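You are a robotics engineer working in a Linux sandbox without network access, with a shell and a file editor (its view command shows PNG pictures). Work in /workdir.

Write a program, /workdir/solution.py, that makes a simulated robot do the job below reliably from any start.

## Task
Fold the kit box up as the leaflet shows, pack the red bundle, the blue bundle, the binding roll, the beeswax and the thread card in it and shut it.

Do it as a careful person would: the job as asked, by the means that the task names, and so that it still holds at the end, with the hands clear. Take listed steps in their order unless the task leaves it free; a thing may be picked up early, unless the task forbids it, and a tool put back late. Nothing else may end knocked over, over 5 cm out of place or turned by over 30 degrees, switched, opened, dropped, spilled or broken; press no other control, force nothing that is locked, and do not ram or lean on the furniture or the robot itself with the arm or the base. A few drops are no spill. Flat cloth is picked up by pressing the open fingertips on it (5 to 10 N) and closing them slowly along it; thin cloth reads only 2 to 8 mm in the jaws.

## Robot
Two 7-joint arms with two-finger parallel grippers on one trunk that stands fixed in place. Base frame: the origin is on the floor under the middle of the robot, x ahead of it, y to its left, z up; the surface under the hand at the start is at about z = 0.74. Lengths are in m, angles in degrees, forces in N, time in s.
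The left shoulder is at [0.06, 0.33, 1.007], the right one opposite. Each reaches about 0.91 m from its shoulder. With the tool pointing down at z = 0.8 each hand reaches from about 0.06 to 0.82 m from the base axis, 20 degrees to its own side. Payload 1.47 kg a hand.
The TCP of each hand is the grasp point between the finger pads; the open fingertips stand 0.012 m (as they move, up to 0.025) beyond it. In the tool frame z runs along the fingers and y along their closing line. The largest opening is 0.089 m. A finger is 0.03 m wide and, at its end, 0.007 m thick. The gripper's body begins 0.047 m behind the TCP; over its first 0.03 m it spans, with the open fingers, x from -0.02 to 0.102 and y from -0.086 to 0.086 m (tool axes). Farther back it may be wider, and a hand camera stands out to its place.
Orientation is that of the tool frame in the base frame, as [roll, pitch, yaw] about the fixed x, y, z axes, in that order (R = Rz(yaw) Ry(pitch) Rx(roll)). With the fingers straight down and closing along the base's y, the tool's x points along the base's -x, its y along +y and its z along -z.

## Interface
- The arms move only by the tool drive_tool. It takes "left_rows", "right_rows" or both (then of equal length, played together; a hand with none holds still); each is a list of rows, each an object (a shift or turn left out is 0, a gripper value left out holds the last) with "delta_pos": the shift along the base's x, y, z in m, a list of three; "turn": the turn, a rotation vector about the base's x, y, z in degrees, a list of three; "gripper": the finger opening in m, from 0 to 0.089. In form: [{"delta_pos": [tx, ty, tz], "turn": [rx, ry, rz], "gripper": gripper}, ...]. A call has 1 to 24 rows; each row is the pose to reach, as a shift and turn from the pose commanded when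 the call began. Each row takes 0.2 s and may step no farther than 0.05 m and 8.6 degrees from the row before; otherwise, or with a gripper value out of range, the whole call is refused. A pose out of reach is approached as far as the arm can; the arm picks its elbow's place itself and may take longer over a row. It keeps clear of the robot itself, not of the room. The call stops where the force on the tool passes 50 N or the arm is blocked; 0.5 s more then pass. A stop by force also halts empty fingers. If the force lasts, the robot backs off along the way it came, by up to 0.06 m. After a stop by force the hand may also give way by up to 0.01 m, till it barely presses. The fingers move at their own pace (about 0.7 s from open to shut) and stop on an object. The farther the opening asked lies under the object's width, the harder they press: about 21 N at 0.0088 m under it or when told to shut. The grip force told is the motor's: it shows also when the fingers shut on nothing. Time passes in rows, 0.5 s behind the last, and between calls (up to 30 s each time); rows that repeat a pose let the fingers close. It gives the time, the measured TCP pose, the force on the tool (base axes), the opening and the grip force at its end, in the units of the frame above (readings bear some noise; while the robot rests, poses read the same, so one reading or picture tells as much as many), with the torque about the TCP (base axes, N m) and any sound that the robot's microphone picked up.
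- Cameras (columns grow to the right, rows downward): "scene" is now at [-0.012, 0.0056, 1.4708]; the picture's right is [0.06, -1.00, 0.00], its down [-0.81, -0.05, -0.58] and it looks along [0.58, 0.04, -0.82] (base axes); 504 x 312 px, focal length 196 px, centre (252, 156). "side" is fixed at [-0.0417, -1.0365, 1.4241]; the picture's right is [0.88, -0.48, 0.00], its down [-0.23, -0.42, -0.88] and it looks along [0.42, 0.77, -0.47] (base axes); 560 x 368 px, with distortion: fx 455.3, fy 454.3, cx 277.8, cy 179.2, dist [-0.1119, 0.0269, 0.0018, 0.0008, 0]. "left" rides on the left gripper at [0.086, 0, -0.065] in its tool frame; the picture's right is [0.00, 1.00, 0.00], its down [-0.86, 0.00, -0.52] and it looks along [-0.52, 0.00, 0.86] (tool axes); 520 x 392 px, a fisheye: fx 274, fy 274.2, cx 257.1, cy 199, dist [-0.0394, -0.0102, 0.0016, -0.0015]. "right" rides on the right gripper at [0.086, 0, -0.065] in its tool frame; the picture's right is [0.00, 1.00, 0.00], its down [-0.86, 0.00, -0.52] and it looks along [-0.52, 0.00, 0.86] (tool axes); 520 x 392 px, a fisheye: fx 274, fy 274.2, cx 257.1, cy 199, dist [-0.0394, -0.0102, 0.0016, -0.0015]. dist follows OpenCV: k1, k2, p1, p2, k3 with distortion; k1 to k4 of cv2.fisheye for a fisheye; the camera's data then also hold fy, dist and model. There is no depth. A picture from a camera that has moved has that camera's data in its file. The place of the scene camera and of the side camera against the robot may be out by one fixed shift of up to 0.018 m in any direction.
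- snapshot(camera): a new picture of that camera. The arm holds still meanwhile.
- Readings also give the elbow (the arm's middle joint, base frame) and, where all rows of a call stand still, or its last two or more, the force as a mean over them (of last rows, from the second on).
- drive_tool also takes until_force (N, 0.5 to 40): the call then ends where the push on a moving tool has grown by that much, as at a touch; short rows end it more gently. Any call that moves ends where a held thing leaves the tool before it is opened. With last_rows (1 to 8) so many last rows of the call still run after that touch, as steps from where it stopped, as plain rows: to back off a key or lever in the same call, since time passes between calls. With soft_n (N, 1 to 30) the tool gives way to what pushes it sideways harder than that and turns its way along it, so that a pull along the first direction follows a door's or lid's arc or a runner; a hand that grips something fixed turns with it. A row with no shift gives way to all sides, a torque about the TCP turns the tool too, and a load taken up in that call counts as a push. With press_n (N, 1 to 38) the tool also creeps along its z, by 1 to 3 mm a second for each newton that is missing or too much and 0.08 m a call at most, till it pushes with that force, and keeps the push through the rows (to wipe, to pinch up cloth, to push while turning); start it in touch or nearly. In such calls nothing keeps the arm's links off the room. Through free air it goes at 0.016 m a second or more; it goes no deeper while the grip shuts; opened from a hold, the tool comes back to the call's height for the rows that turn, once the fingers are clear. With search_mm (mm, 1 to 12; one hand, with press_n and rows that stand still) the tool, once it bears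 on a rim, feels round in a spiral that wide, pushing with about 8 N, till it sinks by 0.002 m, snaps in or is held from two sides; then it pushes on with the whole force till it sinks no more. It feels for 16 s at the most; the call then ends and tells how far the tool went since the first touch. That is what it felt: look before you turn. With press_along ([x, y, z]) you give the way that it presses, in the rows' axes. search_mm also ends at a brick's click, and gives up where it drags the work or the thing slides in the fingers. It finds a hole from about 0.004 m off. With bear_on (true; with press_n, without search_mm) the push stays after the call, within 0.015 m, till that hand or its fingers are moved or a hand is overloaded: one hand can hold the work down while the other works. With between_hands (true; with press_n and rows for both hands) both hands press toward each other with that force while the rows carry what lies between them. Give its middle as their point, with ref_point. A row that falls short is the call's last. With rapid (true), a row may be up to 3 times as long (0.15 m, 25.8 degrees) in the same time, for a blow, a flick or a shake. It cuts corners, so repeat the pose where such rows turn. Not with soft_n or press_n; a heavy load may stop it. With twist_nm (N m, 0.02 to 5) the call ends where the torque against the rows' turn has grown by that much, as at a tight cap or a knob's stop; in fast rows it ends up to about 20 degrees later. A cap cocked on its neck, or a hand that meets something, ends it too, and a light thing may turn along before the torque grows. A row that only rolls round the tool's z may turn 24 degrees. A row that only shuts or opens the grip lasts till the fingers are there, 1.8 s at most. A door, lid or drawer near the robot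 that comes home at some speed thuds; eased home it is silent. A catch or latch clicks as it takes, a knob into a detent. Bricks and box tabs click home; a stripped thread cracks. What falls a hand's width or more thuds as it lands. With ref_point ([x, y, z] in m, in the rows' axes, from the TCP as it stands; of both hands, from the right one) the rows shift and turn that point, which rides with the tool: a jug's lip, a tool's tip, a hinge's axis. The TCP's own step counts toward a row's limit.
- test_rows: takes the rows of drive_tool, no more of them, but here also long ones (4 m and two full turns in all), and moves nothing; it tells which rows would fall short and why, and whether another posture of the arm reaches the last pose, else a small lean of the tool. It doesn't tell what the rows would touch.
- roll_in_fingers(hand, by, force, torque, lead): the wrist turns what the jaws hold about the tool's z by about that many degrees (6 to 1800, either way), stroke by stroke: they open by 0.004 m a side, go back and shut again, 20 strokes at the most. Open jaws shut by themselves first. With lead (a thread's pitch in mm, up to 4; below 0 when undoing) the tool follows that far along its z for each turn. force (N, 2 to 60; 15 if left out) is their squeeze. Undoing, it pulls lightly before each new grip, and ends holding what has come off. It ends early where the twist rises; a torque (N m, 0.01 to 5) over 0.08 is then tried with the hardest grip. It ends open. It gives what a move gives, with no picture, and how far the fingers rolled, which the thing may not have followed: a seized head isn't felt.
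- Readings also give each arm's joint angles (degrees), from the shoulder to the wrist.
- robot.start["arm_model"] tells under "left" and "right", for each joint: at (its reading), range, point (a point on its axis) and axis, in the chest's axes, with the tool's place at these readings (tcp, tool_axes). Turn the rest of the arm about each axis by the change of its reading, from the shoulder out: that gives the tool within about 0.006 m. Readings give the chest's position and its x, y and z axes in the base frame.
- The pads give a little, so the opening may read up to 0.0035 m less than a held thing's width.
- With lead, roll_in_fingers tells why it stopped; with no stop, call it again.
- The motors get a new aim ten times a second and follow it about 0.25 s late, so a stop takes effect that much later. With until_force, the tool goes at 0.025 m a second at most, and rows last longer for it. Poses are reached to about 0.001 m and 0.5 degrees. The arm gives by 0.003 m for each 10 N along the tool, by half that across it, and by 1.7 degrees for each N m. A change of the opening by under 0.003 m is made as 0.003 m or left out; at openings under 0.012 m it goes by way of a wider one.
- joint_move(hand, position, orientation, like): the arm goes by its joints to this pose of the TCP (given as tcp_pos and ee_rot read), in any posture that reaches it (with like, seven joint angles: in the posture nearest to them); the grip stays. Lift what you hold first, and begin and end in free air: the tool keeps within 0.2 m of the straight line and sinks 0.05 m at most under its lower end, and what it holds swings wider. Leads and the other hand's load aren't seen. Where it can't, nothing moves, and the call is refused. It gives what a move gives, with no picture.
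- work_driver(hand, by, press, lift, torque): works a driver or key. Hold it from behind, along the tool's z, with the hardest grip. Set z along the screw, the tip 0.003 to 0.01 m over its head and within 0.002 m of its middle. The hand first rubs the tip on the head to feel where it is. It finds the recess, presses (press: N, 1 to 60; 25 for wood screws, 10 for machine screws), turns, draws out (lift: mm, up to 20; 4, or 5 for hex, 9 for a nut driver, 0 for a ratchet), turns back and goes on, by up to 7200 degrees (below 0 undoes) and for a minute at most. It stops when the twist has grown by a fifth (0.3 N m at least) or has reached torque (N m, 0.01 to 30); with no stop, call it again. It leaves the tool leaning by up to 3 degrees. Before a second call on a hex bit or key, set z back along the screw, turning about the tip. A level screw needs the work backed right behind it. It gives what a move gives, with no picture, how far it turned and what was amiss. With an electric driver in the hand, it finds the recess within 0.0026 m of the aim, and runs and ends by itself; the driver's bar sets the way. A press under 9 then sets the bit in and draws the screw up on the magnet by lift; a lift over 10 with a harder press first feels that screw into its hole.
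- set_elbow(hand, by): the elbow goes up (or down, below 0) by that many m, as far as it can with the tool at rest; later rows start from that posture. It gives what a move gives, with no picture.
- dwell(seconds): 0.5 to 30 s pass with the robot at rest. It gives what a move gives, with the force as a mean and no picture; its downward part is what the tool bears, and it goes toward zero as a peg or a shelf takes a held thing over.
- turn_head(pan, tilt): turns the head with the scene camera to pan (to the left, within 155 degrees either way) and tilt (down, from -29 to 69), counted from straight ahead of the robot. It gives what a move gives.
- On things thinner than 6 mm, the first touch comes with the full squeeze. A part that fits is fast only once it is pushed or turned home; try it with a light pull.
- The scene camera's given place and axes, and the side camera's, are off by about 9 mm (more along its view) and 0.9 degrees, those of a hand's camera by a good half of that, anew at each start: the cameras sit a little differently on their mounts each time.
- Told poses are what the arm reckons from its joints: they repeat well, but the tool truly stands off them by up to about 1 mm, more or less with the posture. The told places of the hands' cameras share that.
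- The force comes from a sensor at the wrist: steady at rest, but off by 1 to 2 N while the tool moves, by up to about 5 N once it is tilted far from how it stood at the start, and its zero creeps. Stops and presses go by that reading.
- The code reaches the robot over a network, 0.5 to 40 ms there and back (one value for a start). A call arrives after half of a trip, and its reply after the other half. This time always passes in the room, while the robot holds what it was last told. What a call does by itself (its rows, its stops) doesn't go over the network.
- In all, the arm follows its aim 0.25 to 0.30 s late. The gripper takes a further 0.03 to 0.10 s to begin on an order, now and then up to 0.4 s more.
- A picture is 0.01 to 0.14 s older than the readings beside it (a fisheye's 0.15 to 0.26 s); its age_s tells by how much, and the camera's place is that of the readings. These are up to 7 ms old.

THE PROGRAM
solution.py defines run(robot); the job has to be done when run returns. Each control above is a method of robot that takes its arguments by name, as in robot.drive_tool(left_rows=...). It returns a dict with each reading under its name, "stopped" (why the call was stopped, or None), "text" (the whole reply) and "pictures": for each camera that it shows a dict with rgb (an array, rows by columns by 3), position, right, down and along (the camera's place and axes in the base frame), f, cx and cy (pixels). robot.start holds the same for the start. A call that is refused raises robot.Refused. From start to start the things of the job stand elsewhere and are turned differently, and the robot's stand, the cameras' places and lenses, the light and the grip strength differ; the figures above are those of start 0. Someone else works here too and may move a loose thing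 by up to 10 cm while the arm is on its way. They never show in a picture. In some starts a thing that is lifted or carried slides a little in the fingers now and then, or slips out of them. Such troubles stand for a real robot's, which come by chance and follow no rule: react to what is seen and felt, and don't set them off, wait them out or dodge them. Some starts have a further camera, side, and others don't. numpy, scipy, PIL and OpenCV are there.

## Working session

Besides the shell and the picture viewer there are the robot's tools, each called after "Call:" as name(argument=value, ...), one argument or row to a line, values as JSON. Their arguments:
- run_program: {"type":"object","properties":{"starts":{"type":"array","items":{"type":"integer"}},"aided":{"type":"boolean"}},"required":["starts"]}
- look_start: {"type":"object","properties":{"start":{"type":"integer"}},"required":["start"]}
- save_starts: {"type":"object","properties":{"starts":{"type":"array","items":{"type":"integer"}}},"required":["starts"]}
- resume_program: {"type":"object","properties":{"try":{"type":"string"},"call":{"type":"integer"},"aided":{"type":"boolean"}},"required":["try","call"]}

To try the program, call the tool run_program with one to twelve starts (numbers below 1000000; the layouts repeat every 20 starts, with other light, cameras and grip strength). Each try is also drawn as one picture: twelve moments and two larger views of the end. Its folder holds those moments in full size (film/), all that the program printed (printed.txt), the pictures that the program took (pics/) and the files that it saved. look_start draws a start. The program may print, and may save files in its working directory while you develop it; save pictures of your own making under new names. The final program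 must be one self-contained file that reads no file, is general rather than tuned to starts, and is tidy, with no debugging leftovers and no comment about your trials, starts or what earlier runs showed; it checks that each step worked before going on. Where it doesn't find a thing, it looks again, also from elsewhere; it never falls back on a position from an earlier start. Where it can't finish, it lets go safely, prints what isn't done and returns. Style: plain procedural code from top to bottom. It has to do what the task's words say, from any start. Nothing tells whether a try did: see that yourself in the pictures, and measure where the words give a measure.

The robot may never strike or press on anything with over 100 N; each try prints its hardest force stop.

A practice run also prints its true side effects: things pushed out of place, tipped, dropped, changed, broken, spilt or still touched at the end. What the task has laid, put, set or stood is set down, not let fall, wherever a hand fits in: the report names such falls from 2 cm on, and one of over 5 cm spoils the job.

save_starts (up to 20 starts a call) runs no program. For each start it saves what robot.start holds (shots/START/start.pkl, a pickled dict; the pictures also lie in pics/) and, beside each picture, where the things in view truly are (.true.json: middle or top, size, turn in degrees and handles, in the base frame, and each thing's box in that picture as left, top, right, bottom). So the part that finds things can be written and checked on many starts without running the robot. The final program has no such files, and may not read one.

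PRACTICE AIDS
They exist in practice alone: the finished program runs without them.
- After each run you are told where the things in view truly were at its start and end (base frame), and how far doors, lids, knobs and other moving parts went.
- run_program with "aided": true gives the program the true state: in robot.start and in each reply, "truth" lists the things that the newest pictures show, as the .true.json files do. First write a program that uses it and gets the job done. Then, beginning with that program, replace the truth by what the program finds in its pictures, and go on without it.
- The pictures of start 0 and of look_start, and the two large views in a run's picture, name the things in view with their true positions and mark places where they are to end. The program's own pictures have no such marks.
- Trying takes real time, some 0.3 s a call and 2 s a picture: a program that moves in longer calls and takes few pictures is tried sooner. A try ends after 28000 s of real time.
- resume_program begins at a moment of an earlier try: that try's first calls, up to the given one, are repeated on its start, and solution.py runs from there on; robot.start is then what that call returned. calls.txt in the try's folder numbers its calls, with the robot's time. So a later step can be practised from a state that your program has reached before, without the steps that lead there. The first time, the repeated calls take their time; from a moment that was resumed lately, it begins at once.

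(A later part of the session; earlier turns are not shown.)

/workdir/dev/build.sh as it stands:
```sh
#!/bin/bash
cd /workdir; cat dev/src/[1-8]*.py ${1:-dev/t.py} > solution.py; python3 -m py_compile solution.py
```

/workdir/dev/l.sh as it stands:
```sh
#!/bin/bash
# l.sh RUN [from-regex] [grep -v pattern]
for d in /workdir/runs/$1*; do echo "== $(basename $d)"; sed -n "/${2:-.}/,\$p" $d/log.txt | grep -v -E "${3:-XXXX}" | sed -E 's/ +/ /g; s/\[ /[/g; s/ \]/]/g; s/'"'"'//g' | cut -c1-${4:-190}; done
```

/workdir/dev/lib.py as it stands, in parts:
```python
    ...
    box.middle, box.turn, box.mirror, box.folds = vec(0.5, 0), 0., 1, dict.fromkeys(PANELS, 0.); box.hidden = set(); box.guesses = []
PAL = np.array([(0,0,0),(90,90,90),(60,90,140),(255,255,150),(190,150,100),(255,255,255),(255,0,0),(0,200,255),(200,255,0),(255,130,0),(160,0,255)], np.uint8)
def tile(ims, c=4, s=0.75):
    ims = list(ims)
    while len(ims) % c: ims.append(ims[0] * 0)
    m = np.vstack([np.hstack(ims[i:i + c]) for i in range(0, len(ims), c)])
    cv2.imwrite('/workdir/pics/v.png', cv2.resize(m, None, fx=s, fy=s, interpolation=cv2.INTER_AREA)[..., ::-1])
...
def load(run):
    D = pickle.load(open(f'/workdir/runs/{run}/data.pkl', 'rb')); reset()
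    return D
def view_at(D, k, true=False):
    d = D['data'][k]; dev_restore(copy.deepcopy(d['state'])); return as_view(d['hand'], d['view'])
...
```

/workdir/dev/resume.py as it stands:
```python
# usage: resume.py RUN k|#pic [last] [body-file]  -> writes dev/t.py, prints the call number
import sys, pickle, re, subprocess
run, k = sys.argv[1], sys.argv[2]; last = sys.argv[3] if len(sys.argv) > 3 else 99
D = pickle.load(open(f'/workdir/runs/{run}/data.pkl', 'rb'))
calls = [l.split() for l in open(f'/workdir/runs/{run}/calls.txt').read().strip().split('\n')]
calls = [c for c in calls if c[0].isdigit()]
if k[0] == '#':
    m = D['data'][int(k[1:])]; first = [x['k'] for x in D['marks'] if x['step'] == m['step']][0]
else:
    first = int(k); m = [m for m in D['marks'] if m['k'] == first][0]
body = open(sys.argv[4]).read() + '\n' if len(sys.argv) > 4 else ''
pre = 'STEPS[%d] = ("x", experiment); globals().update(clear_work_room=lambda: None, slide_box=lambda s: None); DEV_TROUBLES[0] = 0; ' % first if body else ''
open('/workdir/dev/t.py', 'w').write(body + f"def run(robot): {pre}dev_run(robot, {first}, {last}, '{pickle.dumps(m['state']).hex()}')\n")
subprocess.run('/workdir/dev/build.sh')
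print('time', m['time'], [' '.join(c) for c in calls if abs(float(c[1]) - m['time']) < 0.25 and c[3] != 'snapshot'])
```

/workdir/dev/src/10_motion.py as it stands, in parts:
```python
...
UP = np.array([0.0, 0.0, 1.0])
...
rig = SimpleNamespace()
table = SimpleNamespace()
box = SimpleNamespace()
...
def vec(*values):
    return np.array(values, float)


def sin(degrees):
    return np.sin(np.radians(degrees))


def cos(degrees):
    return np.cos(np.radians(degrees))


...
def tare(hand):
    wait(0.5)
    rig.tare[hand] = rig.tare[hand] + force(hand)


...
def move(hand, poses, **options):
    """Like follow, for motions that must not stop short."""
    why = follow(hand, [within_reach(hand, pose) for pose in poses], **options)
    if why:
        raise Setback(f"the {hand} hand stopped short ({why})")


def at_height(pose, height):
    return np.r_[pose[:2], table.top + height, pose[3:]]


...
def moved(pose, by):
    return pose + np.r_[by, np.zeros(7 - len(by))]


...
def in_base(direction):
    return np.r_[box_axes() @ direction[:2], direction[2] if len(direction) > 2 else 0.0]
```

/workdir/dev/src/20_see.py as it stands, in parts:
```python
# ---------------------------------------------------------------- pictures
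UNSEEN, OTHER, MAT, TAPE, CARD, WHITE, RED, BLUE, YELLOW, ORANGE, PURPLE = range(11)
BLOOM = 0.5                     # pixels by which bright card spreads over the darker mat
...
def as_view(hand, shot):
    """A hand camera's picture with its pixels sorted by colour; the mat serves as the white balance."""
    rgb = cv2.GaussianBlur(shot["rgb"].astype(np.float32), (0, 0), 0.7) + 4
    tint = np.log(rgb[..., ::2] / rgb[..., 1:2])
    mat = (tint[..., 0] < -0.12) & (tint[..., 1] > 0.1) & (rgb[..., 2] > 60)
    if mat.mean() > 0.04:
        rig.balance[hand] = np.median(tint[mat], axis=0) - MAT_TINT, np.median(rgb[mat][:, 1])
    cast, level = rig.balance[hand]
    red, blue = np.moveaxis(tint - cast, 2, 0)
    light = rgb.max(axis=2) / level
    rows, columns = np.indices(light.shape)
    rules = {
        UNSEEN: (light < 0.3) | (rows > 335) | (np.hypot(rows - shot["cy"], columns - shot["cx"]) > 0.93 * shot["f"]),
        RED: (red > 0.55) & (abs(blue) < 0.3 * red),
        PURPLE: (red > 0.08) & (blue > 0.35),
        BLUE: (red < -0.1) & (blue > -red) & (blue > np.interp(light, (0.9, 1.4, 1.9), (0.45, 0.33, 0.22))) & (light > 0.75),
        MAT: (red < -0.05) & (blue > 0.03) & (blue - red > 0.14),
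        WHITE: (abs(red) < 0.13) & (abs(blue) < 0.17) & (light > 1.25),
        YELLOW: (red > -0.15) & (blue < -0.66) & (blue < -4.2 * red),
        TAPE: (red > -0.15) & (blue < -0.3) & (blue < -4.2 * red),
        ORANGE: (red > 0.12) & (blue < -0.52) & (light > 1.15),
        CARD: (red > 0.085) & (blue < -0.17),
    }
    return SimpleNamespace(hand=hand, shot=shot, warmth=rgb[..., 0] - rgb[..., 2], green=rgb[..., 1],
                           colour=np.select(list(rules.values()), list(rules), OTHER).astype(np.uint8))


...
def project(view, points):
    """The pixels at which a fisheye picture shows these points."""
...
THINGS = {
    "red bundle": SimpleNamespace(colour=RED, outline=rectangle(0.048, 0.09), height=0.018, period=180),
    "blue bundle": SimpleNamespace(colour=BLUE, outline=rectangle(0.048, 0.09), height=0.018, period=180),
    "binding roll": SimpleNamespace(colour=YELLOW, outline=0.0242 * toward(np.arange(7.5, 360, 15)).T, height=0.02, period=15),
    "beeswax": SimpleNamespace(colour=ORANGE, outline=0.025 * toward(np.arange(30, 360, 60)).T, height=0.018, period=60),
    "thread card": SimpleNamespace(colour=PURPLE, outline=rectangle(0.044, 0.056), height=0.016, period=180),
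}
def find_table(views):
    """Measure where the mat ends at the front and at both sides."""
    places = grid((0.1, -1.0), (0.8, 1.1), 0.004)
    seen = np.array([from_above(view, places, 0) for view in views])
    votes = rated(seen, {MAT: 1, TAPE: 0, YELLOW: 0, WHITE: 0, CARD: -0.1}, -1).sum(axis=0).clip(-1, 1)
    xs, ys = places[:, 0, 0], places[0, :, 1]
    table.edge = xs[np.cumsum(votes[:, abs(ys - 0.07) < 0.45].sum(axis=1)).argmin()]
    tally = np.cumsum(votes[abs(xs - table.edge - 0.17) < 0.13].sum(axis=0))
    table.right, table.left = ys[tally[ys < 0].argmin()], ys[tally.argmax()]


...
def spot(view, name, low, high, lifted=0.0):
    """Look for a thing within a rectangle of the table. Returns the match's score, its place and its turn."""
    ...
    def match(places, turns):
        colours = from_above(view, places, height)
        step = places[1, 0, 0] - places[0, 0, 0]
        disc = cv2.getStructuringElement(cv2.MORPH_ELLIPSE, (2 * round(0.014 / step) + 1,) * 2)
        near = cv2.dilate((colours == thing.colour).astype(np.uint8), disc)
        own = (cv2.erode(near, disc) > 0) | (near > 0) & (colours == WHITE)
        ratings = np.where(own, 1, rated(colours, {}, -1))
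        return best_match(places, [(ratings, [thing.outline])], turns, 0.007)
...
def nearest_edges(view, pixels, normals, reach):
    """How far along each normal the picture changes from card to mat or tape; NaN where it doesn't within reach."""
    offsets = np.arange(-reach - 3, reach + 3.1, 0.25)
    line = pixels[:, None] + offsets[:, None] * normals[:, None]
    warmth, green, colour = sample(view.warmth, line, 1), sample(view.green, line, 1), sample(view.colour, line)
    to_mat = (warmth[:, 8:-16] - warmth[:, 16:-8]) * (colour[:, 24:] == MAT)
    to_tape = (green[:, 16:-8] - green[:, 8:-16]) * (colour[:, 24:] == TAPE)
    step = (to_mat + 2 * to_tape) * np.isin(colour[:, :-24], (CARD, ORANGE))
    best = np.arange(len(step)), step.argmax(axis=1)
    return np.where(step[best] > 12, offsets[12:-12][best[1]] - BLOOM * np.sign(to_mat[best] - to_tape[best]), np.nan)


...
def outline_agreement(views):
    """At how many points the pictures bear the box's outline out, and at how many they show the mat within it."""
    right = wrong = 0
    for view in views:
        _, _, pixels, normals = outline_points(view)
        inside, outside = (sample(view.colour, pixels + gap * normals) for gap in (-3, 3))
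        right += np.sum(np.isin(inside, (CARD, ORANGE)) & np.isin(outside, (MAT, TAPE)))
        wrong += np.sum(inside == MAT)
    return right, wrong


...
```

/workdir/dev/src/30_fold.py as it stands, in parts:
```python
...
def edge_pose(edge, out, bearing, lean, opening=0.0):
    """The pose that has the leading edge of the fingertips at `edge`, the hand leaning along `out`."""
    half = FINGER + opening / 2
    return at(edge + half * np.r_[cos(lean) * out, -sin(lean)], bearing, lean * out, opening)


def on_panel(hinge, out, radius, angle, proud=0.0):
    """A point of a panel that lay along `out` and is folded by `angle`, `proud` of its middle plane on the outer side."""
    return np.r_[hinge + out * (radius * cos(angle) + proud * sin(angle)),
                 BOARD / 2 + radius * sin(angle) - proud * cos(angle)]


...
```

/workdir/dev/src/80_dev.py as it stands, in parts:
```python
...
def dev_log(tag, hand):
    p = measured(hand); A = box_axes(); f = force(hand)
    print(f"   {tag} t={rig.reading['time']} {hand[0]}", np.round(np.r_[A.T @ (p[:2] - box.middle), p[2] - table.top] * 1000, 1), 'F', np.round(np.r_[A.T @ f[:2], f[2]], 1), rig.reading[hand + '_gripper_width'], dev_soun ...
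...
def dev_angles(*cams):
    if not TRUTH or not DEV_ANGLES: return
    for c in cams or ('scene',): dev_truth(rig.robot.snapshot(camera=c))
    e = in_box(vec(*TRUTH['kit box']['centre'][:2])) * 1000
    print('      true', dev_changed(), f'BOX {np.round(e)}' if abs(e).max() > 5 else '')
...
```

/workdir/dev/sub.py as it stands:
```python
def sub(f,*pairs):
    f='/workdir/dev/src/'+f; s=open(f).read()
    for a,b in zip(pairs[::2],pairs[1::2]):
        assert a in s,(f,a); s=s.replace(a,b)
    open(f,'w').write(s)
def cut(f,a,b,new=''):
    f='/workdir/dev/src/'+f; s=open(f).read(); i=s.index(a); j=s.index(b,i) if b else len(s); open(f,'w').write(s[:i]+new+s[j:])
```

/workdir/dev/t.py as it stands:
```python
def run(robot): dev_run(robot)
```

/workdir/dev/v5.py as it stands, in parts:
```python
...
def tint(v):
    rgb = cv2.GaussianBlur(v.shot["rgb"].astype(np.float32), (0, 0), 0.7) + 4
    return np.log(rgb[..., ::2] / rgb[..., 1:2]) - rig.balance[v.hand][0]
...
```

```bash
cd /workdir && for d in runs/053*; do echo "== $(basename $d)"; grep -E 'lifted|pried' $d/log.txt | sed -E 's/ +/ /g; s/\[ /[/g; s/ \]/]/g; s/t=[0-9.]+ //; s/\] 0\.0[0-9]*/]/' | grep pried | sed -E 's/pried . //' | tr -d '\n'; echo;  sed -n '/^5 /,/^6 /p' $d/log.txt | grep -E -B1 -A1 ' up t' | sed -E 's/.*(\{.*\}).*/\1/; s/ +/ /g' | tr -d "\n'"; echo; done
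```

```text
== 053_start80
 [116.6 -2.1 43.6] F [7.8 1.7 5.9]  [-103.7 3.6 45.3] F [0. 0. 0.]  [1.1 172.8 45.6] F [-0.9 6.9 7.5]  [101.3 -239.5 28.7] F [0. -0.2 0.]  [105.1 -238.9 32.5] F [7.2 -0.2 3.8]  [-97.5 -240.1 38.7] F [-0. -0. -0.1]  [1.6 -345.7 37.] F [-1.1 -7. 8.1] 
{inner wall: 20.4, wall top: 7.0} up t=417.2 l [40.1 93.2 66.6] F [-0. -0.3 -0.4] 0.0429  true -- fit#61 122/2 0.58px at [0.477 0.088] 1.2 err [0.9 2. ] 1.2  up t=540.0 l [40. 92.3 68.4] F [-0.6 1.4 2.4] 0.0403 {inner wall: 54.1, wall top: 23.2, front wall: 68.7}
== 053_start81
 [117.4 -2.9 43.] F [7.9 1.7 5.5]  [-102.3 4.1 46.4] F [-0.2 -0. -0.2]  [1. 170.5 45.4] F [-1.2 5.8 6.6]  [101.9 -240.5 28.3] F [0.7 -0.1 0.4]  [-95.1 -240.1 38.7] F [0.2 0.3 -0.1]  [1.1 -343.4 36.4] F [-3.8 -7.3 10.4] 
{inner wall: 26.1, wall top: 2.5} up t=492.0 r [40.8 93.5 68.3] F [1.2 1.2 2. ] 0.0432 {inner wall: 50.7, wall top: 12.5, front wall: 82.5}
== 053_start83
 [116.7 -1.9 43.7] F [7.9 1.6 5.7]  [-105.2 3.5 45.3] F [-0.8 0. 1.]  [1.5 171.5 44.9] F [-1.4 6.5 7.6]  [108.7 -241.9 35.2] F [9.3 -1.6 6.]  [-98.6 -240. 38.9] F [-0.5 -0.1 0.1]  [1.2 -347.1 36.5] F [-2.1 -8. 9.6] 
{inner wall: 25.8, wall top: 2.3} up t=420.6 l [40.7 92.2 68.4] F [0.3 0.7 2.4] 0.0432 {inner wall: 50.2, wall top: 12.5, front wall: 83.2}
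== 053_start84
 [116.9 -2. 43.2] F [7.9 1.3 5.7]  [-105.7 3.6 45.6] F [0.1 -0.3 0.2]  [0.8 171.8 45.2] F [-1.9 6.2 6.4]  [107. -241.7 35.6] F [9. -2.4 6.5]  [-99.7 -240.6 37.9] F [0. -0.1 -0.2]  [0.9 -345.5 36.7] F [-1.5 -7.4 8.3] 
{inner wall: 23.3, wall top: 4.5} up t=442.2 l [40.8 93. 69.4] F [0.3 0.9 2.3] 0.04 {inner wall: 49.2, wall top: 16.1, front wall: 80.8}
== 053_start86
 [116.4 -1.9 43.8] F [7.9 1.7 5.6]  [-104. 4. 45.2] F [0.1 -0.1 0.]  [0. 171.2 45.5] F [-2.1 5.9 6.]  [107.5 -241.5 35.4] F [8.9 -1.4 6.2]  [-97.6 -239.6 38.7] F [0.2 -0.1 -0.]  [2.1 -346.3 36.2] F [-1.4 -8. 9.8] 
{inner wall: 24.7, wall top: 3.8} up t=483.8 l [40.5 92.5 67.8] F [0.4 1.8 1.5] 0.0433 {inner wall: 50.1, wall top: 15.2, front wall: 81.8}
== 053_start87
 [116.7 -2.5 43.2] F [7.8 1.7 5.8]  [-105.7 4.7 45.9] F [0.2 0. 0.4]  [0.8 171. 45.6] F [-0.4 5.9 6.6]  [107.1 -241.5 35.6] F [8.6 -1.6 5.3]  [-98.6 -239.7 38.7] F [0. -0. -0.]  [1.6 -344.8 36.9] F [-1.8 -7.8 9.7] 
{inner wall: 24.5, wall top: 4.4} up t=426.5 l [40.7 92.9 67.2] F [1.1 1.4 1.8] 0.0428 {inner wall: 44.0, wall top: 13.3, front wall: 86.9, far front ear: 88.8}
== 053_start90
 [117.3 -2.8 43.5] F [7.4 1.5 4.5]  [-103.2 4.4 46.4] F [-0. 0.2 -0.1]  [1.3 170. 45.7] F [-1.1 6. 6.8]  [107.1 -241. 35.3] F [8.4 -1.2 4.8]  [-97.5 -240.3 38.6] F [0.2 -0. 0.]  [0.6 -343.6 36.8] F [-3.2 -7.3 9.4] 
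{inner wall: 26.3, wall top: 3.2} up t=416.5 l [41.1 92.8 67.6] F [1.2 0.7 2. ] 0.0404 {inner wall: 50.1, wall top: 12.6, front wall: 84.8}
== 053_start91
 [117.1 -2.4 43.5] F [7.7 0.8 5.3]  [-104.5 3.7 45.4] F [0.2 0. -0.2]  [1.2 172.2 45.1] F [-0.3 6.1 6.5]  [108.7 -242.3 35.4] F [9.2 -2.2 6.2]  [-97.4 -239.8 38.9] F [-0.1 0.1 0.4]  [1.1 -346.2 36.6] F [-3. -8.1 10.7] 
{inner wall: 24.9, wall top: 3.3} up t=444.8 l [40.6 92.7 67.8] F [1.4 1.2 2.3] 0.0412 {inner wall: 51.7, wall top: 14.1, front wall: 81.8}
== 053_start93
 [116.9 -2.9 42.9] F [7.7 1.2 4.8]  [-106.6 4.4 45.7] F [0.5 0.1 -0.2]  [1.9 169.9 45.4] F [-1.1 5.9 7.2]  [108.7 -241.9 35.8] F [8.7 -1.1 5.2]  [-98. -239.9 39.1] F [-0.3 -0.3 0.]  [1.2 -343. 38.] F [-3. -7.6 10.8] 
{inner wall: 26.2, wall top: 3.4} up t=648.8 l [40.2 92.5 67.8] F [1. 0.8 2.8] 0.0425 {inner wall: 45.4, wall top: 11.3, front wall: 87.9}
== 053_start94
 [117.3 -2.3 43.] F [8.1 1.6 5.9]  [-104.9 4.3 45.7] F [-0.4 -0.1 -0.]  [1.1 169.8 45.7] F [-0.7 5.6 5.8]  [110.2 -242.6 35.4] F [10.1 -2.2 6.1]  [-96.7 -240. 38.9] F [0.1 0.1 0.1]  [0.2 -346.7 37.] F [-3.8 -8.5 10.8] 
{inner wall: 25.4, wall top: 3.5} up t=490.5 l [40.9 93.6 68. ] F [1. 0.7 2.8] 0.0405 {inner wall: 51.9, front wall: 80.6, wall top: 14.5}
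== 053_start95
 [116.9 -2.1 43.5] F [7.7 1.2 5.3]  [-103.9 4. 45.2] F [-0.3 0.3 -0.3]  [1.2 170.2 45.6] F [-0.5 5.7 6.1]  [107.6 -242.2 35.3] F [8.5 -1.3 5.2]  [-97.7 -240. 38.7] F [-0.5 0. 0.]  [0.2 -344.4 36.8] F [-3.8 -7.6 10.1] 
{inner wall: 26.4, wall top: 3.0} up t=469.0 l [40.2 92.5 67.8] F [0.5 0.3 2.1] 0.0432 {inner wall: 49.6, wall top: 12.4, front wall: 85.6}
== 053_start96
 [116.7 -3.5 43.8] F [7.4 1.8 5.6]  [-103.5 3.9 46.] F [0.2 -0. 0.5]  [-0.1 173.6 44.8] F [-2.1 6.5 6.7]  [107.5 -240.7 35.4] F [9.5 -2. 6.4]  [-99.6 -239.5 37.8] F [-0.4 0. 0.4]  [1.3 -346.6 36.3] F [-0.7 -7.3 7.6] 
{inner wall: 20.9, wall top: 5.7} up t=415.7 l [40.2 92.8 68.2] F [-0.7 0.2 2.6] 0.0432 {inner wall: 45.3, wall top: 18.2, front wall: 82.1}
```

```bash
cd /workdir && for k in 1 6; do for d in runs/053*; do echo -n "${d: -2} "; sed -n "/^$k /,/^$((k+1)) /p" $d/log.txt | grep -E 'preload|lifted' | sed -E 's/ +/ /g; s/\[ /[/g; s/ \]/]/g; s/t=[0-9.]+ . //; s/\] 0\.0[0-9]*/]/; s/preload/p/; s/lifted/L/; s/\[([-0-9.]+) [-0-9.]+ /[\1 /g' | tr -d '\n'; echo; done; done | cut -c1-260
```

```text
80  p [148.3 -0.2] F [6.5 2.8]  p [146.1 0.1] F [13.9 0.7]  p [145.6 0.7] F [16.1 0.1]  L [139.7 20.2] F [14.8 0.7] 
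81  p [148.1 -0.2] F [7.9 3.7]  p [146.2 -0.] F [15. 1.4]  L [139.9 19.6] F [13.8 0.1] 
83  p [147.7 -0.1] F [5.7 3.3]  p [146.2 0.1] F [14.1 0.4]  p [144.4 -0.] F [15.5 0.5]  L [139.5 19.6] F [15. 0.7] 
84  p [147.6 -0.5] F [6.6 3.4]  p [145.4 -0.2] F [13.4 1.3]  p [144.9 -0.1] F [15.3 1.2]  L [139.9 19.5] F [14.1 0.4] 
86  p [148.7 -0.2] F [7.9 2.3]  p [147.6 -0.2] F [14.8 0.5]  L [139.7 19.6] F [14.6 0.6] 
87  p [148.8 -0.2] F [8. 2.6]  p [148.1 -0.] F [14.5 0.4]  L [139.3 19.6] F [14.3 0.5] 
90  p [147.9 0.1] F [6. 3.]  p [145.9 0.2] F [13.7 0.7]  p [145.5 0.5] F [15.5 -0.1]  L [140.2 19.4] F [14.2 0.2] 
91  p [147.8 -0.] F [5.6 4.3]  p [146.5 0.2] F [14. 0.5]  p [144.7 0.2] F [15.3 0.2]  L [140.3 19.4] F [14.7 0.3] 
93  p [148.1 -0.1] F [8.4 2.1]  p [147.3 -0.] F [15.7 -0.1]  L [138.8 19.8] F [13.8 0.5] 
94  p [148.8 -0.3] F [8.1 2.3]  p [147. -0.2] F [14.1 0.8]  p [146.7 -0.2] F [16.1 0.2]  L [139.8 19.9] F [15.2 1.3] 
95  p [149.4 -0.2] F [7.6 3.1]  p [148.4 -0.2] F [15. 0.3]  L [139.8 19.8] F [14.4 0.9] 
96  p [147.1 -0.1] F [5.7 4.]  p [146.3 -0.] F [13.7 0.6]  p [144.6 -0.1] F [14.6 0.9]  L [139.9 19.2] F [14.1 0.6] 
80  p [134.1 0.1] F [8.5 3.5]  p [133.7 0.2] F [15.5 0.8]  L [126.3 15.4] F [15.2 -0.2]  p [136.4 0.6] F [8.8 3.9]  p [136.1 2.8] F [15.4 2.6]  L [123.4 17.9] F [13.8 2.2] 
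81  p [135.5 -1.] F [6.6 3.]  p [134.5 -0.6] F [13.6 0.3]  p [133.4 -0.2] F [14.7 0.]  L [127. 14.4] F [14.2 -0.4] 
83  p [134.3 0.2] F [7.2 3.]  p [133.2 0.4] F [14.9 0.2]  L [126.1 16.1] F [15. -0.2] 
84  p [134.2 -0.5] F [7.8 3.3]  p [132.8 -0.3] F [15.1 0.5]  L [126. 15.4] F [15.4 0.1] 
86  p [136.2 0.3] F [10.1 2.]  p [135.3 0.3] F [15.6 0.1]  L [126.1 15.2] F [15.3 -0.1] 
87  p [135. -0.] F [9.2 2.6]  p [134.2 -0.] F [15.3 -0.1]  L [126.2 14.9] F [15.3 -0.6] 
90  p [134.1 -0.9] F [8.1 4.2]  p [133.5 -0.6] F [15.7 1.1]  L [126.1 14.2] F [15.5 -0.4] 
91  p [134.7 0.3] F [8.4 2.6]  p [133.1 0.5] F [15.1 0.6]  L [125.8 16.6] F [14.8 0.] 
93  p [134.8 0.] F [6.9 4.4]  p [133.2 0.4] F [15.2 1.]  L [126.8 15.2] F [15. -0.2] 
94  p [134.3 1.3] F [7.1 3.]  p [133.2 1.8] F [14.3 0.9]  p [132.8 1.9] F [15.9 0.2]  L [126.2 17.4] F [15.3 0.4] 
95  p [134.8 -0.6] F [8.7 2.7]  p [133.6 -0.6] F [15.6 0.3]  L [126.2 14.7] F [15.1 -0.3] 
96  p [120.3 7.3] F [0.5 -0.6]  p [102.1 7.2] F [0.2 -0.5]  p [133.8 -0.6] F [8.2 2.3]  p [133.2 0.1] F [15.5 0.]  L [126. 15.4] F [15.3 -0.2] 
```

```bash
cd /workdir && cat > dev/x.py <<'E'
def experiment():
    hand = box.front_hand
    out, hinge = vec(0, 1), vec(0, 0.0966)
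    lean, opening = 25, 0.042
    box.middle = vec(0.475, 0.087); box.turn = 2.2
    def pushing(v, z, gap=opening):
        return edge_pose(vec(0.04, v, z), out, 0, lean, gap)
    def raising(a):
        bend, reach, drop = (np.interp(a, (0, 15, 40), values) for values in ((31, 50, 52), (0.0467, 0.043, 0.037), (0.011, 0.007, 0)))
        top = on_panel(hinge, out, 0.0547, a)
        return pushing(top[1] + reach * cos(a + bend), top[2] + reach * sin(a + bend) - drop, np.interp(a, (25, 80), (0, opening)))
    angles = (0, 2, 4, 7, 10, 15, *np.linspace(20, 90, 12))
    way = [raising(a) for a in angles]
    outside = moved(way[0], in_base(out) * 0.015)
    move(hand, [at_height(outside, 0.1), outside])
    tare(hand)
    for a, p in list(zip(angles, way))[:11]:
        move(hand, [p]); dev_log(f'a={a:.0f}', hand); dev_angles(hand, 'scene')
E
python3 dev/resume.py 053_start80 '#46' 5 dev/x.py
```

```text
time 409.4 ['272 409.4 s dwell']
```

Call:
resume_program(
  try="053_start80",
  call=272,
  aided=true,
)

```text
start 80: the program ran to its end; ended at 422 s after 13 calls; force stops 0; side effects: kit box is still touched; kit box inner is still touched; picture: runs/054_start80/film.png
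truly, at the start (base frame, m): kit box middle [0.439, 0.138, 0.741], turned 154.0 degrees; red bundle middle [0.43, 0.472, 0.749], turned 112.0 degrees; kit box inside top [0.439, 0.137, 0.743], turned 154.0 degrees; blue bundle middle [0.671, 0.326, 0.749], turned -91.0 degrees; binding roll middle [0.53, -0.173, 0.75], turned -59.0 degrees; beeswax middle [0.395, -0.43, 0.749], turned 24.0 degrees; thread card middle [0.744, -0.265, 0.748], turned -120.0 degrees; kit box front wall middle [0.492, 0.247, 0.741], turned to -0.0 degrees (shut 90.0, open 0.0); kit box wall top middle [0.504, 0.272, 0.741], turned to -0.0 degrees (shut 90.0, open 0.0); kit box inner wall middle [0.515, 0.296, 0.741], turned to 0.0 degrees (shut 90.0, open 0.0); kit box right front ear middle [0.389, 0.299, 0.741], turned to -0.0 degrees (shut 90.0, open 0.0); kit box left front ear middle [0.597, 0.198, 0.741], turned to -0.0 degrees (shut 90.0, open 0.0); kit box right side middle [0.335, 0.189, 0.741], turned to 0.0 degrees (shut 90.0, open 0.0); kit box left side middle [0.544, 0.088, 0.741], turned to 0.0 degrees (shut 90.0, open 0.0); kit box left lid wing middle [0.431, -0.123, 0.741], turned to 0.0 degrees (shut 90.0, open 0.0); kit box lid middle [0.337, -0.075, 0.741], turned to 0.0 degrees (shut 90.0, open 0.0)
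truly, at the end (base frame, m): kit box middle [0.477, 0.086, 0.741], turned -178.0 degrees; red bundle middle [0.43, 0.472, 0.749], turned 112.0 degrees; kit box inside top [0.477, 0.084, 0.743], turned -178.0 degrees; blue bundle middle [0.674, 0.396, 0.749], turned 6.0 degrees; binding roll middle [0.534, -0.361, 0.75], turned -78.0 degrees; beeswax middle [0.395, -0.43, 0.749], turned 24.0 degrees; thread card middle [0.744, -0.265, 0.748], turned -120.0 degrees; kit box inner wall middle [0.472, 0.225, 0.797], turned to 41.5 degrees (shut 90.0, open 0.0); kit box back wall middle [0.481, -0.035, 0.742], turned to 0.0 degrees (shut 90.0, open 0.0); kit box wall top middle [0.472, 0.225, 0.77], turned to 19.5 degrees (shut 90.0, open 0.0); kit box left back ear middle [0.549, -0.005, 0.77], turned to 88.9 degrees (shut 90.0, open 0.0); kit box right back ear middle [0.411, -0.01, 0.77], turned to 89.0 degrees (shut 90.0, open 0.0); kit box left front ear middle [0.54, 0.183, 0.77], turned to 87.9 degrees (shut 90.0, open 0.0); kit box front wall middle [0.473, 0.203, 0.755], turned to 33.0 degrees (shut 90.0, open 0.0); kit box left side middle [0.573, 0.09, 0.765], turned to 79.8 degrees (shut 90.0, open 0.0); kit box right side middle [0.381, 0.083, 0.765], turned to 80.3 degrees (shut 90.0, open 0.0)
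truly, parts that move: kit box front wall turns from 90 (shut) to 0 (open) degrees: -0 at the start, -0 to 33 on the way, 33 at the end; kit box wall top turns from 90 (shut) to 0 (open) degrees: -0 at the start, -0.1 to 21.6 on the way, 19.5 at the end; kit box inner wall turns from 90 (shut) to 0 (open) degrees: 0 at the start, 0 to 47.9 on the way, 41.5 at the end; kit box right front ear turns from 90 (shut) to 0 (open) degrees: -0 at the start, -15.7 to 156 on the way, 91 at the end; kit box left front ear turns from 90 (shut) to 0 (open) degrees: -0 at the start, -12.1 to 151.2 on the way, 87.9 at the end; kit box right side turns from 90 (shut) to 0 (open) degrees: 0 at the start, 0 to 141.8 on the way, 80.3 at the end; kit box left side turns from 90 (shut) to 0 (open) degrees: 0 at the start, 0 to 140.3 on the way, 79.8 at the end; kit box left lid wing turns from 90 (shut) to 0 (open) degrees: 0 at the start, 0 to 0 on the way, 0 at the end
```

```bash
cd /workdir && dev/l.sh 054 . XXX 200; python3 - <<'E'
exec(open('/workdir/dev/lib.py').read())
import glob
fs=sorted(glob.glob('/workdir/runs/053_start80/pics/*left.png'))
print([f.split('/')[-1] for f in fs][20:32])
E
grep -n snapshot runs/053_start80/calls.txt | awk '$2>405 && $2<440'
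```

```text
== 054_start80
5 x t=409.4 real=0
 a=0 t=413.1 l [40.4 201.9 12.6] F [-1.3 6.1 2.4] 0.0 
 a=2 t=413.9 l [40.4 198.4 18.3] F [-1. 5.3 2.] 0.0 
 a=4 t=414.6 l [40.4 195.4 22.5] F [-0.8 3.7 1.] 0.0 
 a=7 t=415.4 l [40.5 189.5 29.1] F [0. 2.2 0.2] 0.0 
 a=10 t=416.1 l [40.7 185.1 35.7] F [0.5 3.2 0.6] 0.0 
 a=15 t=416.8 l [40.5 175.7 44.4] F [-0.4 3.3 0.8] 0.0 
 a=20 t=417.6 l [40.6 169.8 51.2] F [0.2 2.9 0.2] 0.0 
 a=26 t=418.3 l [40.6 162.5 57.6] F [1. 2.7 -0.9] 0.0 
 a=33 t=419.6 l [40.2 156.5 63.2] F [0.9 1.9 -1.2] 0.0061 
 a=39 t=420.3 l [40.2 151. 67.1] F [1.3 2. -1.3] 0.0112 
 a=45 t=421.5 l [40. 144.5 70.9] F [0.8 2. -0.2] 0.0163 
end 421.5 real=20
['160_left.png', '164_left.png', '170_left.png', '204_left.png', '208_left.png', '213_left.png', '243_left.png', '247_left.png', '253_left.png', '266_left.png', '274_left.png', '282_left.png']
273:273 409.5 s snapshot
277:277 417.2 s snapshot
281:281 426.5 s snapshot
290:290 439.2 s snapshot
```

```bash
cd /workdir && grep -E 'binding roll|^[0-9]' runs/053_start93/log.txt | head -12 | cut -c1-120; grep -E 'binding roll' runs/053_start96/log.txt | cut -c1-120; echo; grep -h 'spot.*binding' runs/053*/log.txt | awk '{print $4}' | sort -n | tr '\n' ' '
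```

```text
0 finding the blank t=0.0 real=0
   spot#9 binding roll 1.03 [0.432 0.072] err [1. 8.] 0 NO
   spot#13 binding roll 0.54 [0.433 0.48 ] err [  2. 416.] 0 NO
   spot#17 binding roll 0.88 [0.396 0.601] err [-35. 537.] 0 NO
   spot#21 binding roll 0.64 [0.464 0.887] err [ 33. 823.] 0 NO
finding the blank: not to be found: binding roll
   spot#31 binding roll 1.12 [0.44 0.07] err [9. 6.] 0 
1 the far side t=112.1 real=150
   spot#32 binding roll 1.52 [0.433 0.065] err [2. 1.] 0 
   spot#37 binding roll 1.26 [0.43  0.474] err [1. 0.] -7 
2 the near side t=361.8 real=518
3 the back ears t=483.1 real=715
   spot#9 binding roll 1.37 [ 0.292 -0.36 ] err [5. 5.] 6 
   spot#11 binding roll 1.46 [ 0.29  -0.366] err [ 3. -1.] 6 
   spot#56 binding roll 1.10 [ 0.526 -0.448] err [192. -71.] 1 
12 packing the binding roll t=876.2 real=1437
   spot#97 binding roll 0.43 [ 0.421 -0.585] err [  87. -208.] 1 NO
packing the binding roll: the binding roll is not where it was
   spot#101 binding roll 1.13 [ 0.525 -0.447] err [191. -70.] 1 
   spot#106 binding roll 0.44 [ 0.419 -0.587] err [  85. -210.] 1 NO
packing the binding roll: the binding roll is not where it was
   spot#110 binding roll 0.95 [ 0.34 -0.37] err [6. 7.] 1 NO
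   spot#114 binding roll 0.54 [0.42  0.471] err [ 86. 848.] 1 NO
   spot#118 binding roll 1.29 [ 0.34  -0.372] err [6. 5.] 1 
   spot#119 binding roll 1.36 [ 0.338 -0.378] err [ 4. -1.] 1 
   spot#120 binding roll 1.40 [0.377 0.02 ] err [ 1.9 -3.7] 0 

0.43 0.44 0.54 0.54 0.64 0.88 0.95 1.03 1.10 1.12 1.13 1.16 1.18 1.23 1.26 1.28 1.28 1.29 1.29 1.30 1.31 1.32 1.33 1.35 1.36 1.37 1.40 1.42 1.42 1.46 1.46 1.46 1.52 1.52 1.55 1.59 1.61 1.63 1.64 1.64 1.66 1.68 1.68 1.71 1.71 1.72 1.72 1.73 1.73 1.74 1.76 1.77 1.77 1.79 1.80 1.80 1.81 1.83 1.83 1.84 1.84 1.85 1.86 
```

```bash
cd /workdir && cat > dev/v11.py <<'E'
exec(open('/workdir/dev/lib.py').read())
ims=[]
def crops(run, ks, name):
    D=load(run)
    for k in ks:
        v=view_at(D,k)
        t=[t for d in D['data'][:k+1] for t in d['truth'] or [] if t['name']==name]
        if not t: continue
        p=project(v,vec(*t[-1]['centre'])); x,y=np.round(p).astype(int)
        if not(20<x<500 and 20<y<335): continue
        pad=lambda a: np.pad(a,((40,40),(40,40),(0,0)))[y+10:y+70,x+10:x+70]
        a=cv2.resize(np.vstack([pad(v.shot['rgb']),pad(PAL[v.colour])]),None,fx=2.5,fy=2.5,interpolation=cv2.INTER_NEAREST)
        cv2.putText(a,f'{run[-2:]}#{k}',(2,12),0,0.45,(255,255,255)); ims.append(a)
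crops('053_start93',[0,1,2,3,10,11,12,13,32,37],'binding roll')
crops('053_start96',[0,1,2,3,11,119,120],'binding roll')
crops('053_start96',[53,54,55,56,98,99,100,101],'beeswax')
tile(ims,8,1)
E
python3 dev/v11.py
```

```text
(no output)
```

View /workdir/pics/v.png

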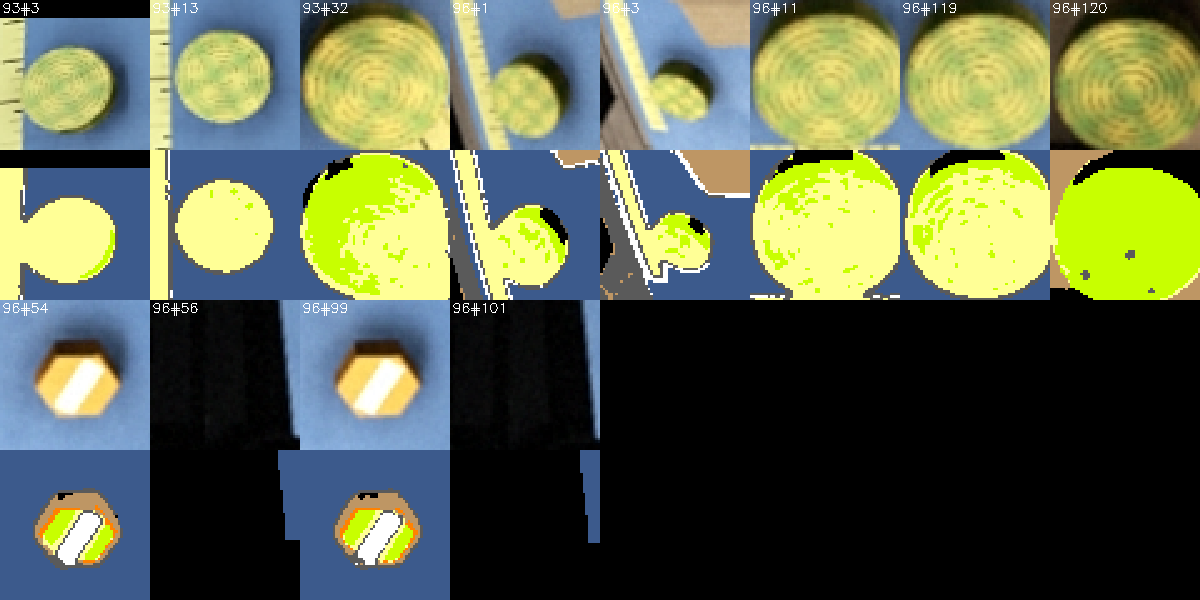

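```bash
cd /workdir && cat > dev/v12.py <<'E'
# true / false scores of spot over saved pictures: python3 dev/v12.py name[,name] runglob...
exec(open('/workdir/dev/lib.py').read())
import os
names=sys.argv[1].split(',')
res={n:dict(t=[],f=[],close=[],inbox=[]) for n in names}
for run in sorted(sum((glob.glob('/workdir/runs/'+g) for g in sys.argv[2:]),[])):
    run=os.path.basename(run); D=load(run); known={}
    fin=D['marks'][1]['state']
    for k,d in enumerate(D['data']):
        now={t['name']:t for t in d['truth'] or []}
        known.update(now)
        h=d['view']['position'][2]-0.74
        survey=h>0.32 and abs(d['state']['rig']['goal'][d['hand']][2]-1.0)<0.01
        for n in names:
            if not survey and not (n in now and d['step'].endswith(n) and h<0.26): continue
            v=view_at(D,k)
            if k<10: vars(table).update(fin['table']); rig.mount=fin['rig']['mount']
            if survey:
                s,p,t=spot(v,n,vec(table.edge,table.right),vec(1.05,table.left))
                allk={t['name']:t for dd in D['data'][max(0,k-3):k+4] for t in dd['truth'] or []}; kn={**allk,**known}
                e=np.linalg.norm(p-kn[n]['centre'][:2]) if n in kn else 9
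                res[n]['t' if e<0.025 else 'f'].append((round(s,2),run[-2:],k,round(e*1000),d['state']['things'][n][2]))
            else:
                c=vec(*now[n]['centre'][:2]); s,p,t=spot(v,n,c-0.16,c+0.16)
                res[n]['inbox' if now[n]['centre'][2]>0.7505 and np.linalg.norm(c-box.middle)<.1 else 'close'].append((round(s,2),run[-2:],k,round(np.linalg.norm(p-c)*1000,1)))
for n in names:
    r=res[n]; best={}
    for s,run,k,e,_ in r['t']:
        if k<4: best[run]=max(best.get(run,(0,)),(s,e))
    print(n,'first survey best',sorted((v[0],v[1],k) for k,v in best.items())[:5],len(best))
    print('  false',sorted([x[:4] for x in r['f']],reverse=True)[:6])
    for key in ('close','inbox'): print(' ',key,sorted(r[key])[:4],'worst err',sorted(r[key],key=lambda x:-x[3])[:2])
E
time python3 dev/v12.py 'binding roll,beeswax' '053*' '046*' | tr -d "'"
```

```text
binding roll first survey best [(0.85, 6, 68), (1.04, 8, 93), (1.37, 4, 76), (1.37, 7, 96), (1.46, 2, 86)] 20
  false [(1.13, 96, 99, 203), (1.12, 68, 0, 825), (1.1, 96, 54, 205), (1.08, 68, 96, 968), (1.07, 68, 120, 508), (1.06, 68, 104, 571)]
  close [(0.21, 68, 89, np.float64(186.8)), (0.47, 96, 97, np.float64(15.5)), (0.49, 96, 106, np.float64(13.3)), (1.35, 93, 149, np.float64(2.2))] worst err [(0.21, 68, 89, np.float64(186.8)), (0.47, 96, 97, np.float64(15.5))]
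  inbox [(0.56, 60, 98, np.float64(74.3)), (0.56, 60, 104, np.float64(71.0)), (0.57, 60, 110, np.float64(71.0)), (0.59, 60, 92, np.float64(83.2))] worst err [(0.59, 60, 92, np.float64(83.2)), (0.6, 74, 117, np.float64(82.5))]
beeswax first survey best [(1.28, 1, 65), (1.61, 3, 60), (1.61, 3, 83), (1.66, 4, 96), (1.68, 1, 90)] 20
  false [(0.59, 94, 133, 53), (0.58, 96, 2, 829), (0.58, 94, 84, 577), (0.58, 93, 114, 97), (0.58, 93, 37, 77), (0.58, 80, 136, 690)]
  close [(1.76, 95, 113, np.float64(3.2)), (1.78, 68, 103, np.float64(1.0)), (1.78, 68, 108, np.float64(2.2)), (1.79, 95, 108, np.float64(3.0))] worst err [(1.76, 95, 113, np.float64(3.2)), (1.8, 94, 94, np.float64(3.0))]
  inbox [(0.74, 68, 109, np.float64(170.6)), (0.83, 72, 98, np.float64(74.9)), (1.08, 62, 116, np.float64(161.1)), (1.14, 65, 99, np.float64(79.8))] worst err [(0.74, 68, 109, np.float64(170.6)), (1.08, 62, 116, np.float64(161.1))]
real	1m24.423s
user	1m21.954s
sys	0m1.159s
```

```bash
cd /workdir && python3 - <<'E'
exec(open('dev/sub.py').read())
sub('20_see.py',
'UNSEEN, OTHER, MAT, TAPE, CARD, WHITE, RED, BLUE, YELLOW, ORANGE, PURPLE = range(11)','UNSEEN, OTHER, MAT, CARD, WHITE, RED, BLUE, YELLOW, ORANGE, PURPLE = range(10)',
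'''        YELLOW: (red > -0.15) & (blue < -0.66) & (blue < -4.2 * red),
        TAPE: (red > -0.15) & (blue < -0.3) & (blue < -4.2 * red),
''','''        YELLOW: (red > -0.2) & (blue < -0.3) & (blue < -4.2 * red),
''',
'{MAT: 1, TAPE: 0, YELLOW: 0,','{MAT: 1, YELLOW: 0,',
'(colour[:, 24:] == TAPE)','(colour[:, 24:] == YELLOW)','(MAT, TAPE)','(MAT, YELLOW)',
'''        near = cv2.dilate((colours == thing.colour).astype(np.uint8), disc)
        own = (cv2.erode(near, disc) > 0) | (near > 0) & (colours == WHITE)
''','''        own = colours == thing.colour
        if thing.patterned:
            near = cv2.dilate(own.astype(np.uint8), disc)
            own = (cv2.erode(near, disc) > 0) | (near > 0) & (colours == WHITE)
''',
'height=0.018, period=180)','height=0.018, period=180, patterned=True)',
'height=0.02, period=15)','height=0.02, period=15, patterned=False)',
'period=60)','period=60, patterned=True)','height=0.016, period=180)','height=0.016, period=180, patterned=True)')
E
sed -i 's/(60,90,140),(255,255,150),/(60,90,140),/' dev/lib.py; sed -i 's/round(np.linalg.norm(p-c)\*1000,1)/round(np.linalg.norm(p-c)*1000)/; s/^        for n in names:$/        if d["state"]["rig"].get("holding"): continue\n        for n in names:/' dev/v12.py
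time python3 dev/v12.py 'binding roll' '053*' '046*' | tr -d "'"
```

```text
binding roll first survey best [(1.22, 5, 96), (1.22, 7, 76), (1.3, 3, 90), (1.32, 4, 86), (1.33, 2, 65)] 20
  false [(1.15, 83, 3, 459), (1.1, 83, 15, 456), (1.06, 94, 86, 933), (1.0, 62, 110, 572), (0.96, 96, 98, 1009), (0.96, 96, 0, 1028)]
  close [(0.21, 68, 89, 187), (0.48, 96, 97, 13), (0.48, 96, 106, 10), (1.24, 93, 149, 3)] worst err [(0.21, 68, 89, 187), (0.48, 96, 97, 13)]
  inbox [(1.19, 80, 148, 6), (1.2, 86, 101, 2), (1.23, 91, 99, 4), (1.24, 90, 83, 1)] worst err [(1.19, 80, 148, 6), (1.28, 87, 91, 5)]
real	0m37.676s
user	0m36.996s
sys	0m0.545s
```

```bash
cd /workdir && cat > dev/v11.py <<'E'
exec(open('/workdir/dev/lib.py').read())
ims=[]
def show(run, k, name, false=False):
    D=load(run); v=view_at(D,k)
    if k<10: fin=D['marks'][1]['state']; vars(table).update(fin['table']); rig.mount=fin['rig']['mount']
    if false: s,c,_=spot(v,name,vec(table.edge,table.right),vec(1.05,table.left))
    else:
        t=[t for d in D['data'][:k+1] for t in d['truth'] or [] if t['name']==name]; c=vec(*t[-1]['centre'][:2]); s=spot(v,name,c-.1,c+.1)[0]
    x,y=np.round(project(v,np.r_[c,0.76])).astype(int)
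    pad=lambda a: np.pad(a,((50,50),(50,50),(0,0)))[y:y+100,x:x+100]
    a=cv2.resize(np.vstack([pad(v.shot['rgb']),pad(PAL[v.colour])]),None,fx=1.5,fy=1.5,interpolation=cv2.INTER_NEAREST)
    cv2.putText(a,f'{run[-2:]}#{k} {s:.2f}',(2,12),0,0.45,(255,0,255)); ims.append(a)
n='binding roll'
for a in (('053_start83',3,n,1),('053_start94',86,n,1),('046_start62',110,n,1),('053_start96',98,n,1),('053_start93',149,n),('053_start80',148,n),('053_start86',101,n),('053_start90',83,n)): show(*a)
tile(ims,8,1)
E
python3 dev/v11.py
```

```text
(no output)
```

View /workdir/pics/v.png

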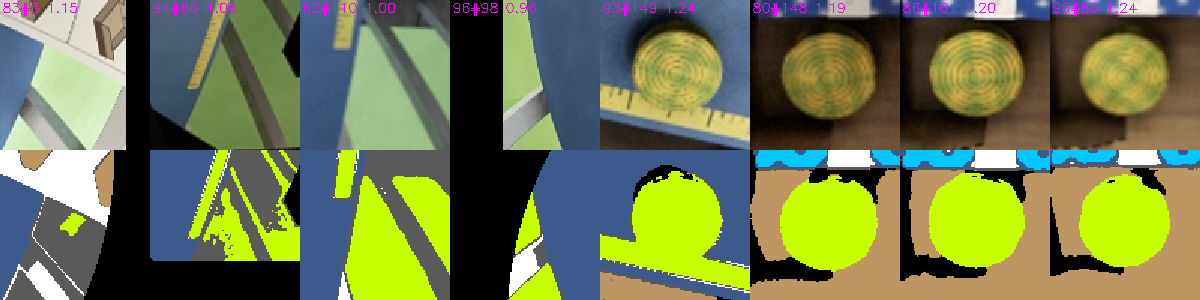

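```bash
cd /workdir && cat > dev/v13.py <<'E'
exec(open('/workdir/dev/lib.py').read())
import os
for run in sorted(glob.glob('/workdir/runs/053*')+glob.glob('/workdir/runs/046*')):
    run=os.path.basename(run); D=load(run); out=[]; fin=D['marks'][1]['state']; roll=[]; floor=[]
    for k in range(4):
        v=view_at(D,k); vars(table).update(fin['table'])
        rgb=cv2.GaussianBlur(v.shot['rgb'].astype(np.float32),(0,0),.7)+4; tint=np.log(rgb[...,::2]/rgb[...,1:2])-rig.balance[v.hand][0]
        for t in D['data'][k]['truth']:
            if t['name']=='binding roll':
                x,y=np.round(project(v,vec(*t['centre'])+0.01*UP)).astype(int)
                if 5<x<515 and 5<y<330: roll.append(tint[y-3:y+4,x-3:x+4].reshape(-1,2))
        m=(tint[...,0]<-0.08)&(tint[...,1]<-0.2)&(v.colour!=UNSEEN); m=cv2.erode(m.astype(np.uint8),np.ones((7,7)))>0
        floor.append(tint[m])
    roll=np.concatenate(roll) if roll else np.zeros((1,2)); floor=np.concatenate(floor)
    print(run[-2:],'roll',np.round(np.percentile(roll,[5,50,95],axis=0).T,2).tolist(),'floor',len(floor),np.round(np.percentile(floor,[5,50,95],axis=0).T,2).tolist() if len(floor)>50 else '')
E
python3 dev/v13.py
```

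```text
60 roll [[-0.07, 0.01, 0.08], [-0.8, -0.76, -0.74]] floor 20655 [[-0.17, -0.12, -0.09], [-0.63, -0.53, -0.41]]
61 roll [[-0.05, 0.0, 0.04], [-0.75, -0.7, -0.66]] floor 2946 [[-0.12, -0.11, -0.1], [-0.28, -0.25, -0.22]]
62 roll [[-0.15, 0.01, 0.07], [-0.8, -0.71, -0.07]] floor 22176 [[-0.19, -0.12, -0.1], [-0.57, -0.43, -0.27]]
65 roll [[-0.02, 0.03, 0.07], [-0.88, -0.83, -0.78]] floor 10677 [[-0.11, -0.1, -0.08], [-0.3, -0.26, -0.23]]
68 roll [[-0.05, 0.02, 0.07], [-0.67, -0.61, -0.58]] floor 21664 [[-0.19, -0.14, -0.1], [-0.77, -0.68, -0.61]]
72 roll [[-0.03, 0.02, 0.06], [-0.83, -0.73, -0.69]] floor 14792 [[-0.15, -0.11, -0.09], [-0.39, -0.3, -0.23]]
74 roll [[-0.06, -0.01, 0.04], [-0.75, -0.71, -0.67]] floor 2572 [[-0.11, -0.1, -0.09], [-0.4, -0.38, -0.33]]
76 roll [[-0.06, 0.01, 0.04], [-0.76, -0.71, -0.36]] floor 334 [[-0.11, -0.1, -0.1], [-0.31, -0.3, -0.29]]
80 roll [[0.02, 0.05, 0.09], [-0.87, -0.81, -0.78]] floor 1284 [[-0.12, -0.11, -0.08], [-0.27, -0.25, -0.22]]
81 roll [[-0.06, 0.04, 0.09], [-0.74, -0.69, -0.66]] floor 5903 [[-0.14, -0.11, -0.09], [-0.63, -0.55, -0.49]]
83 roll [[-0.01, 0.04, 0.07], [-0.72, -0.68, -0.65]] floor 21089 [[-0.16, -0.12, -0.09], [-0.44, -0.33, -0.23]]
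84 roll [[-0.05, 0.0, 0.05], [-0.74, -0.66, -0.46]] floor 1842 [[-0.1, -0.09, -0.08], [-0.37, -0.33, -0.31]]
86 roll [[-0.06, 0.01, 0.06], [-0.76, -0.72, -0.69]] floor 0 
87 roll [[-0.05, 0.03, 0.09], [-0.72, -0.69, -0.65]] floor 1278 [[-0.11, -0.1, -0.09], [-0.48, -0.46, -0.43]]
90 roll [[-0.03, 0.01, 0.05], [-0.68, -0.62, -0.59]] floor 1442 [[-0.1, -0.1, -0.09], [-0.33, -0.31, -0.29]]
91 roll [[-0.02, 0.02, 0.04], [-0.97, -0.68, -0.62]] floor 782 [[-0.1, -0.09, -0.09], [-0.31, -0.29, -0.28]]
93 roll [[-0.05, 0.0, 0.04], [-0.66, -0.61, -0.55]] floor 16505 [[-0.15, -0.12, -0.1], [-0.71, -0.64, -0.49]]
94 roll [[-0.04, 0.0, 0.04], [-1.04, -0.67, -0.6]] floor 34571 [[-0.26, -0.2, -0.16], [-0.61, -0.54, -0.47]]
95 roll [[-0.04, 0.03, 0.08], [-0.66, -0.62, -0.56]] floor 32459 [[-0.23, -0.19, -0.13], [-0.64, -0.54, -0.43]]
96 roll [[-0.02, 0.01, 0.04], [-0.68, -0.65, -0.61]] floor 23807 [[-0.18, -0.14, -0.1], [-0.62, -0.55, -0.42]]
```

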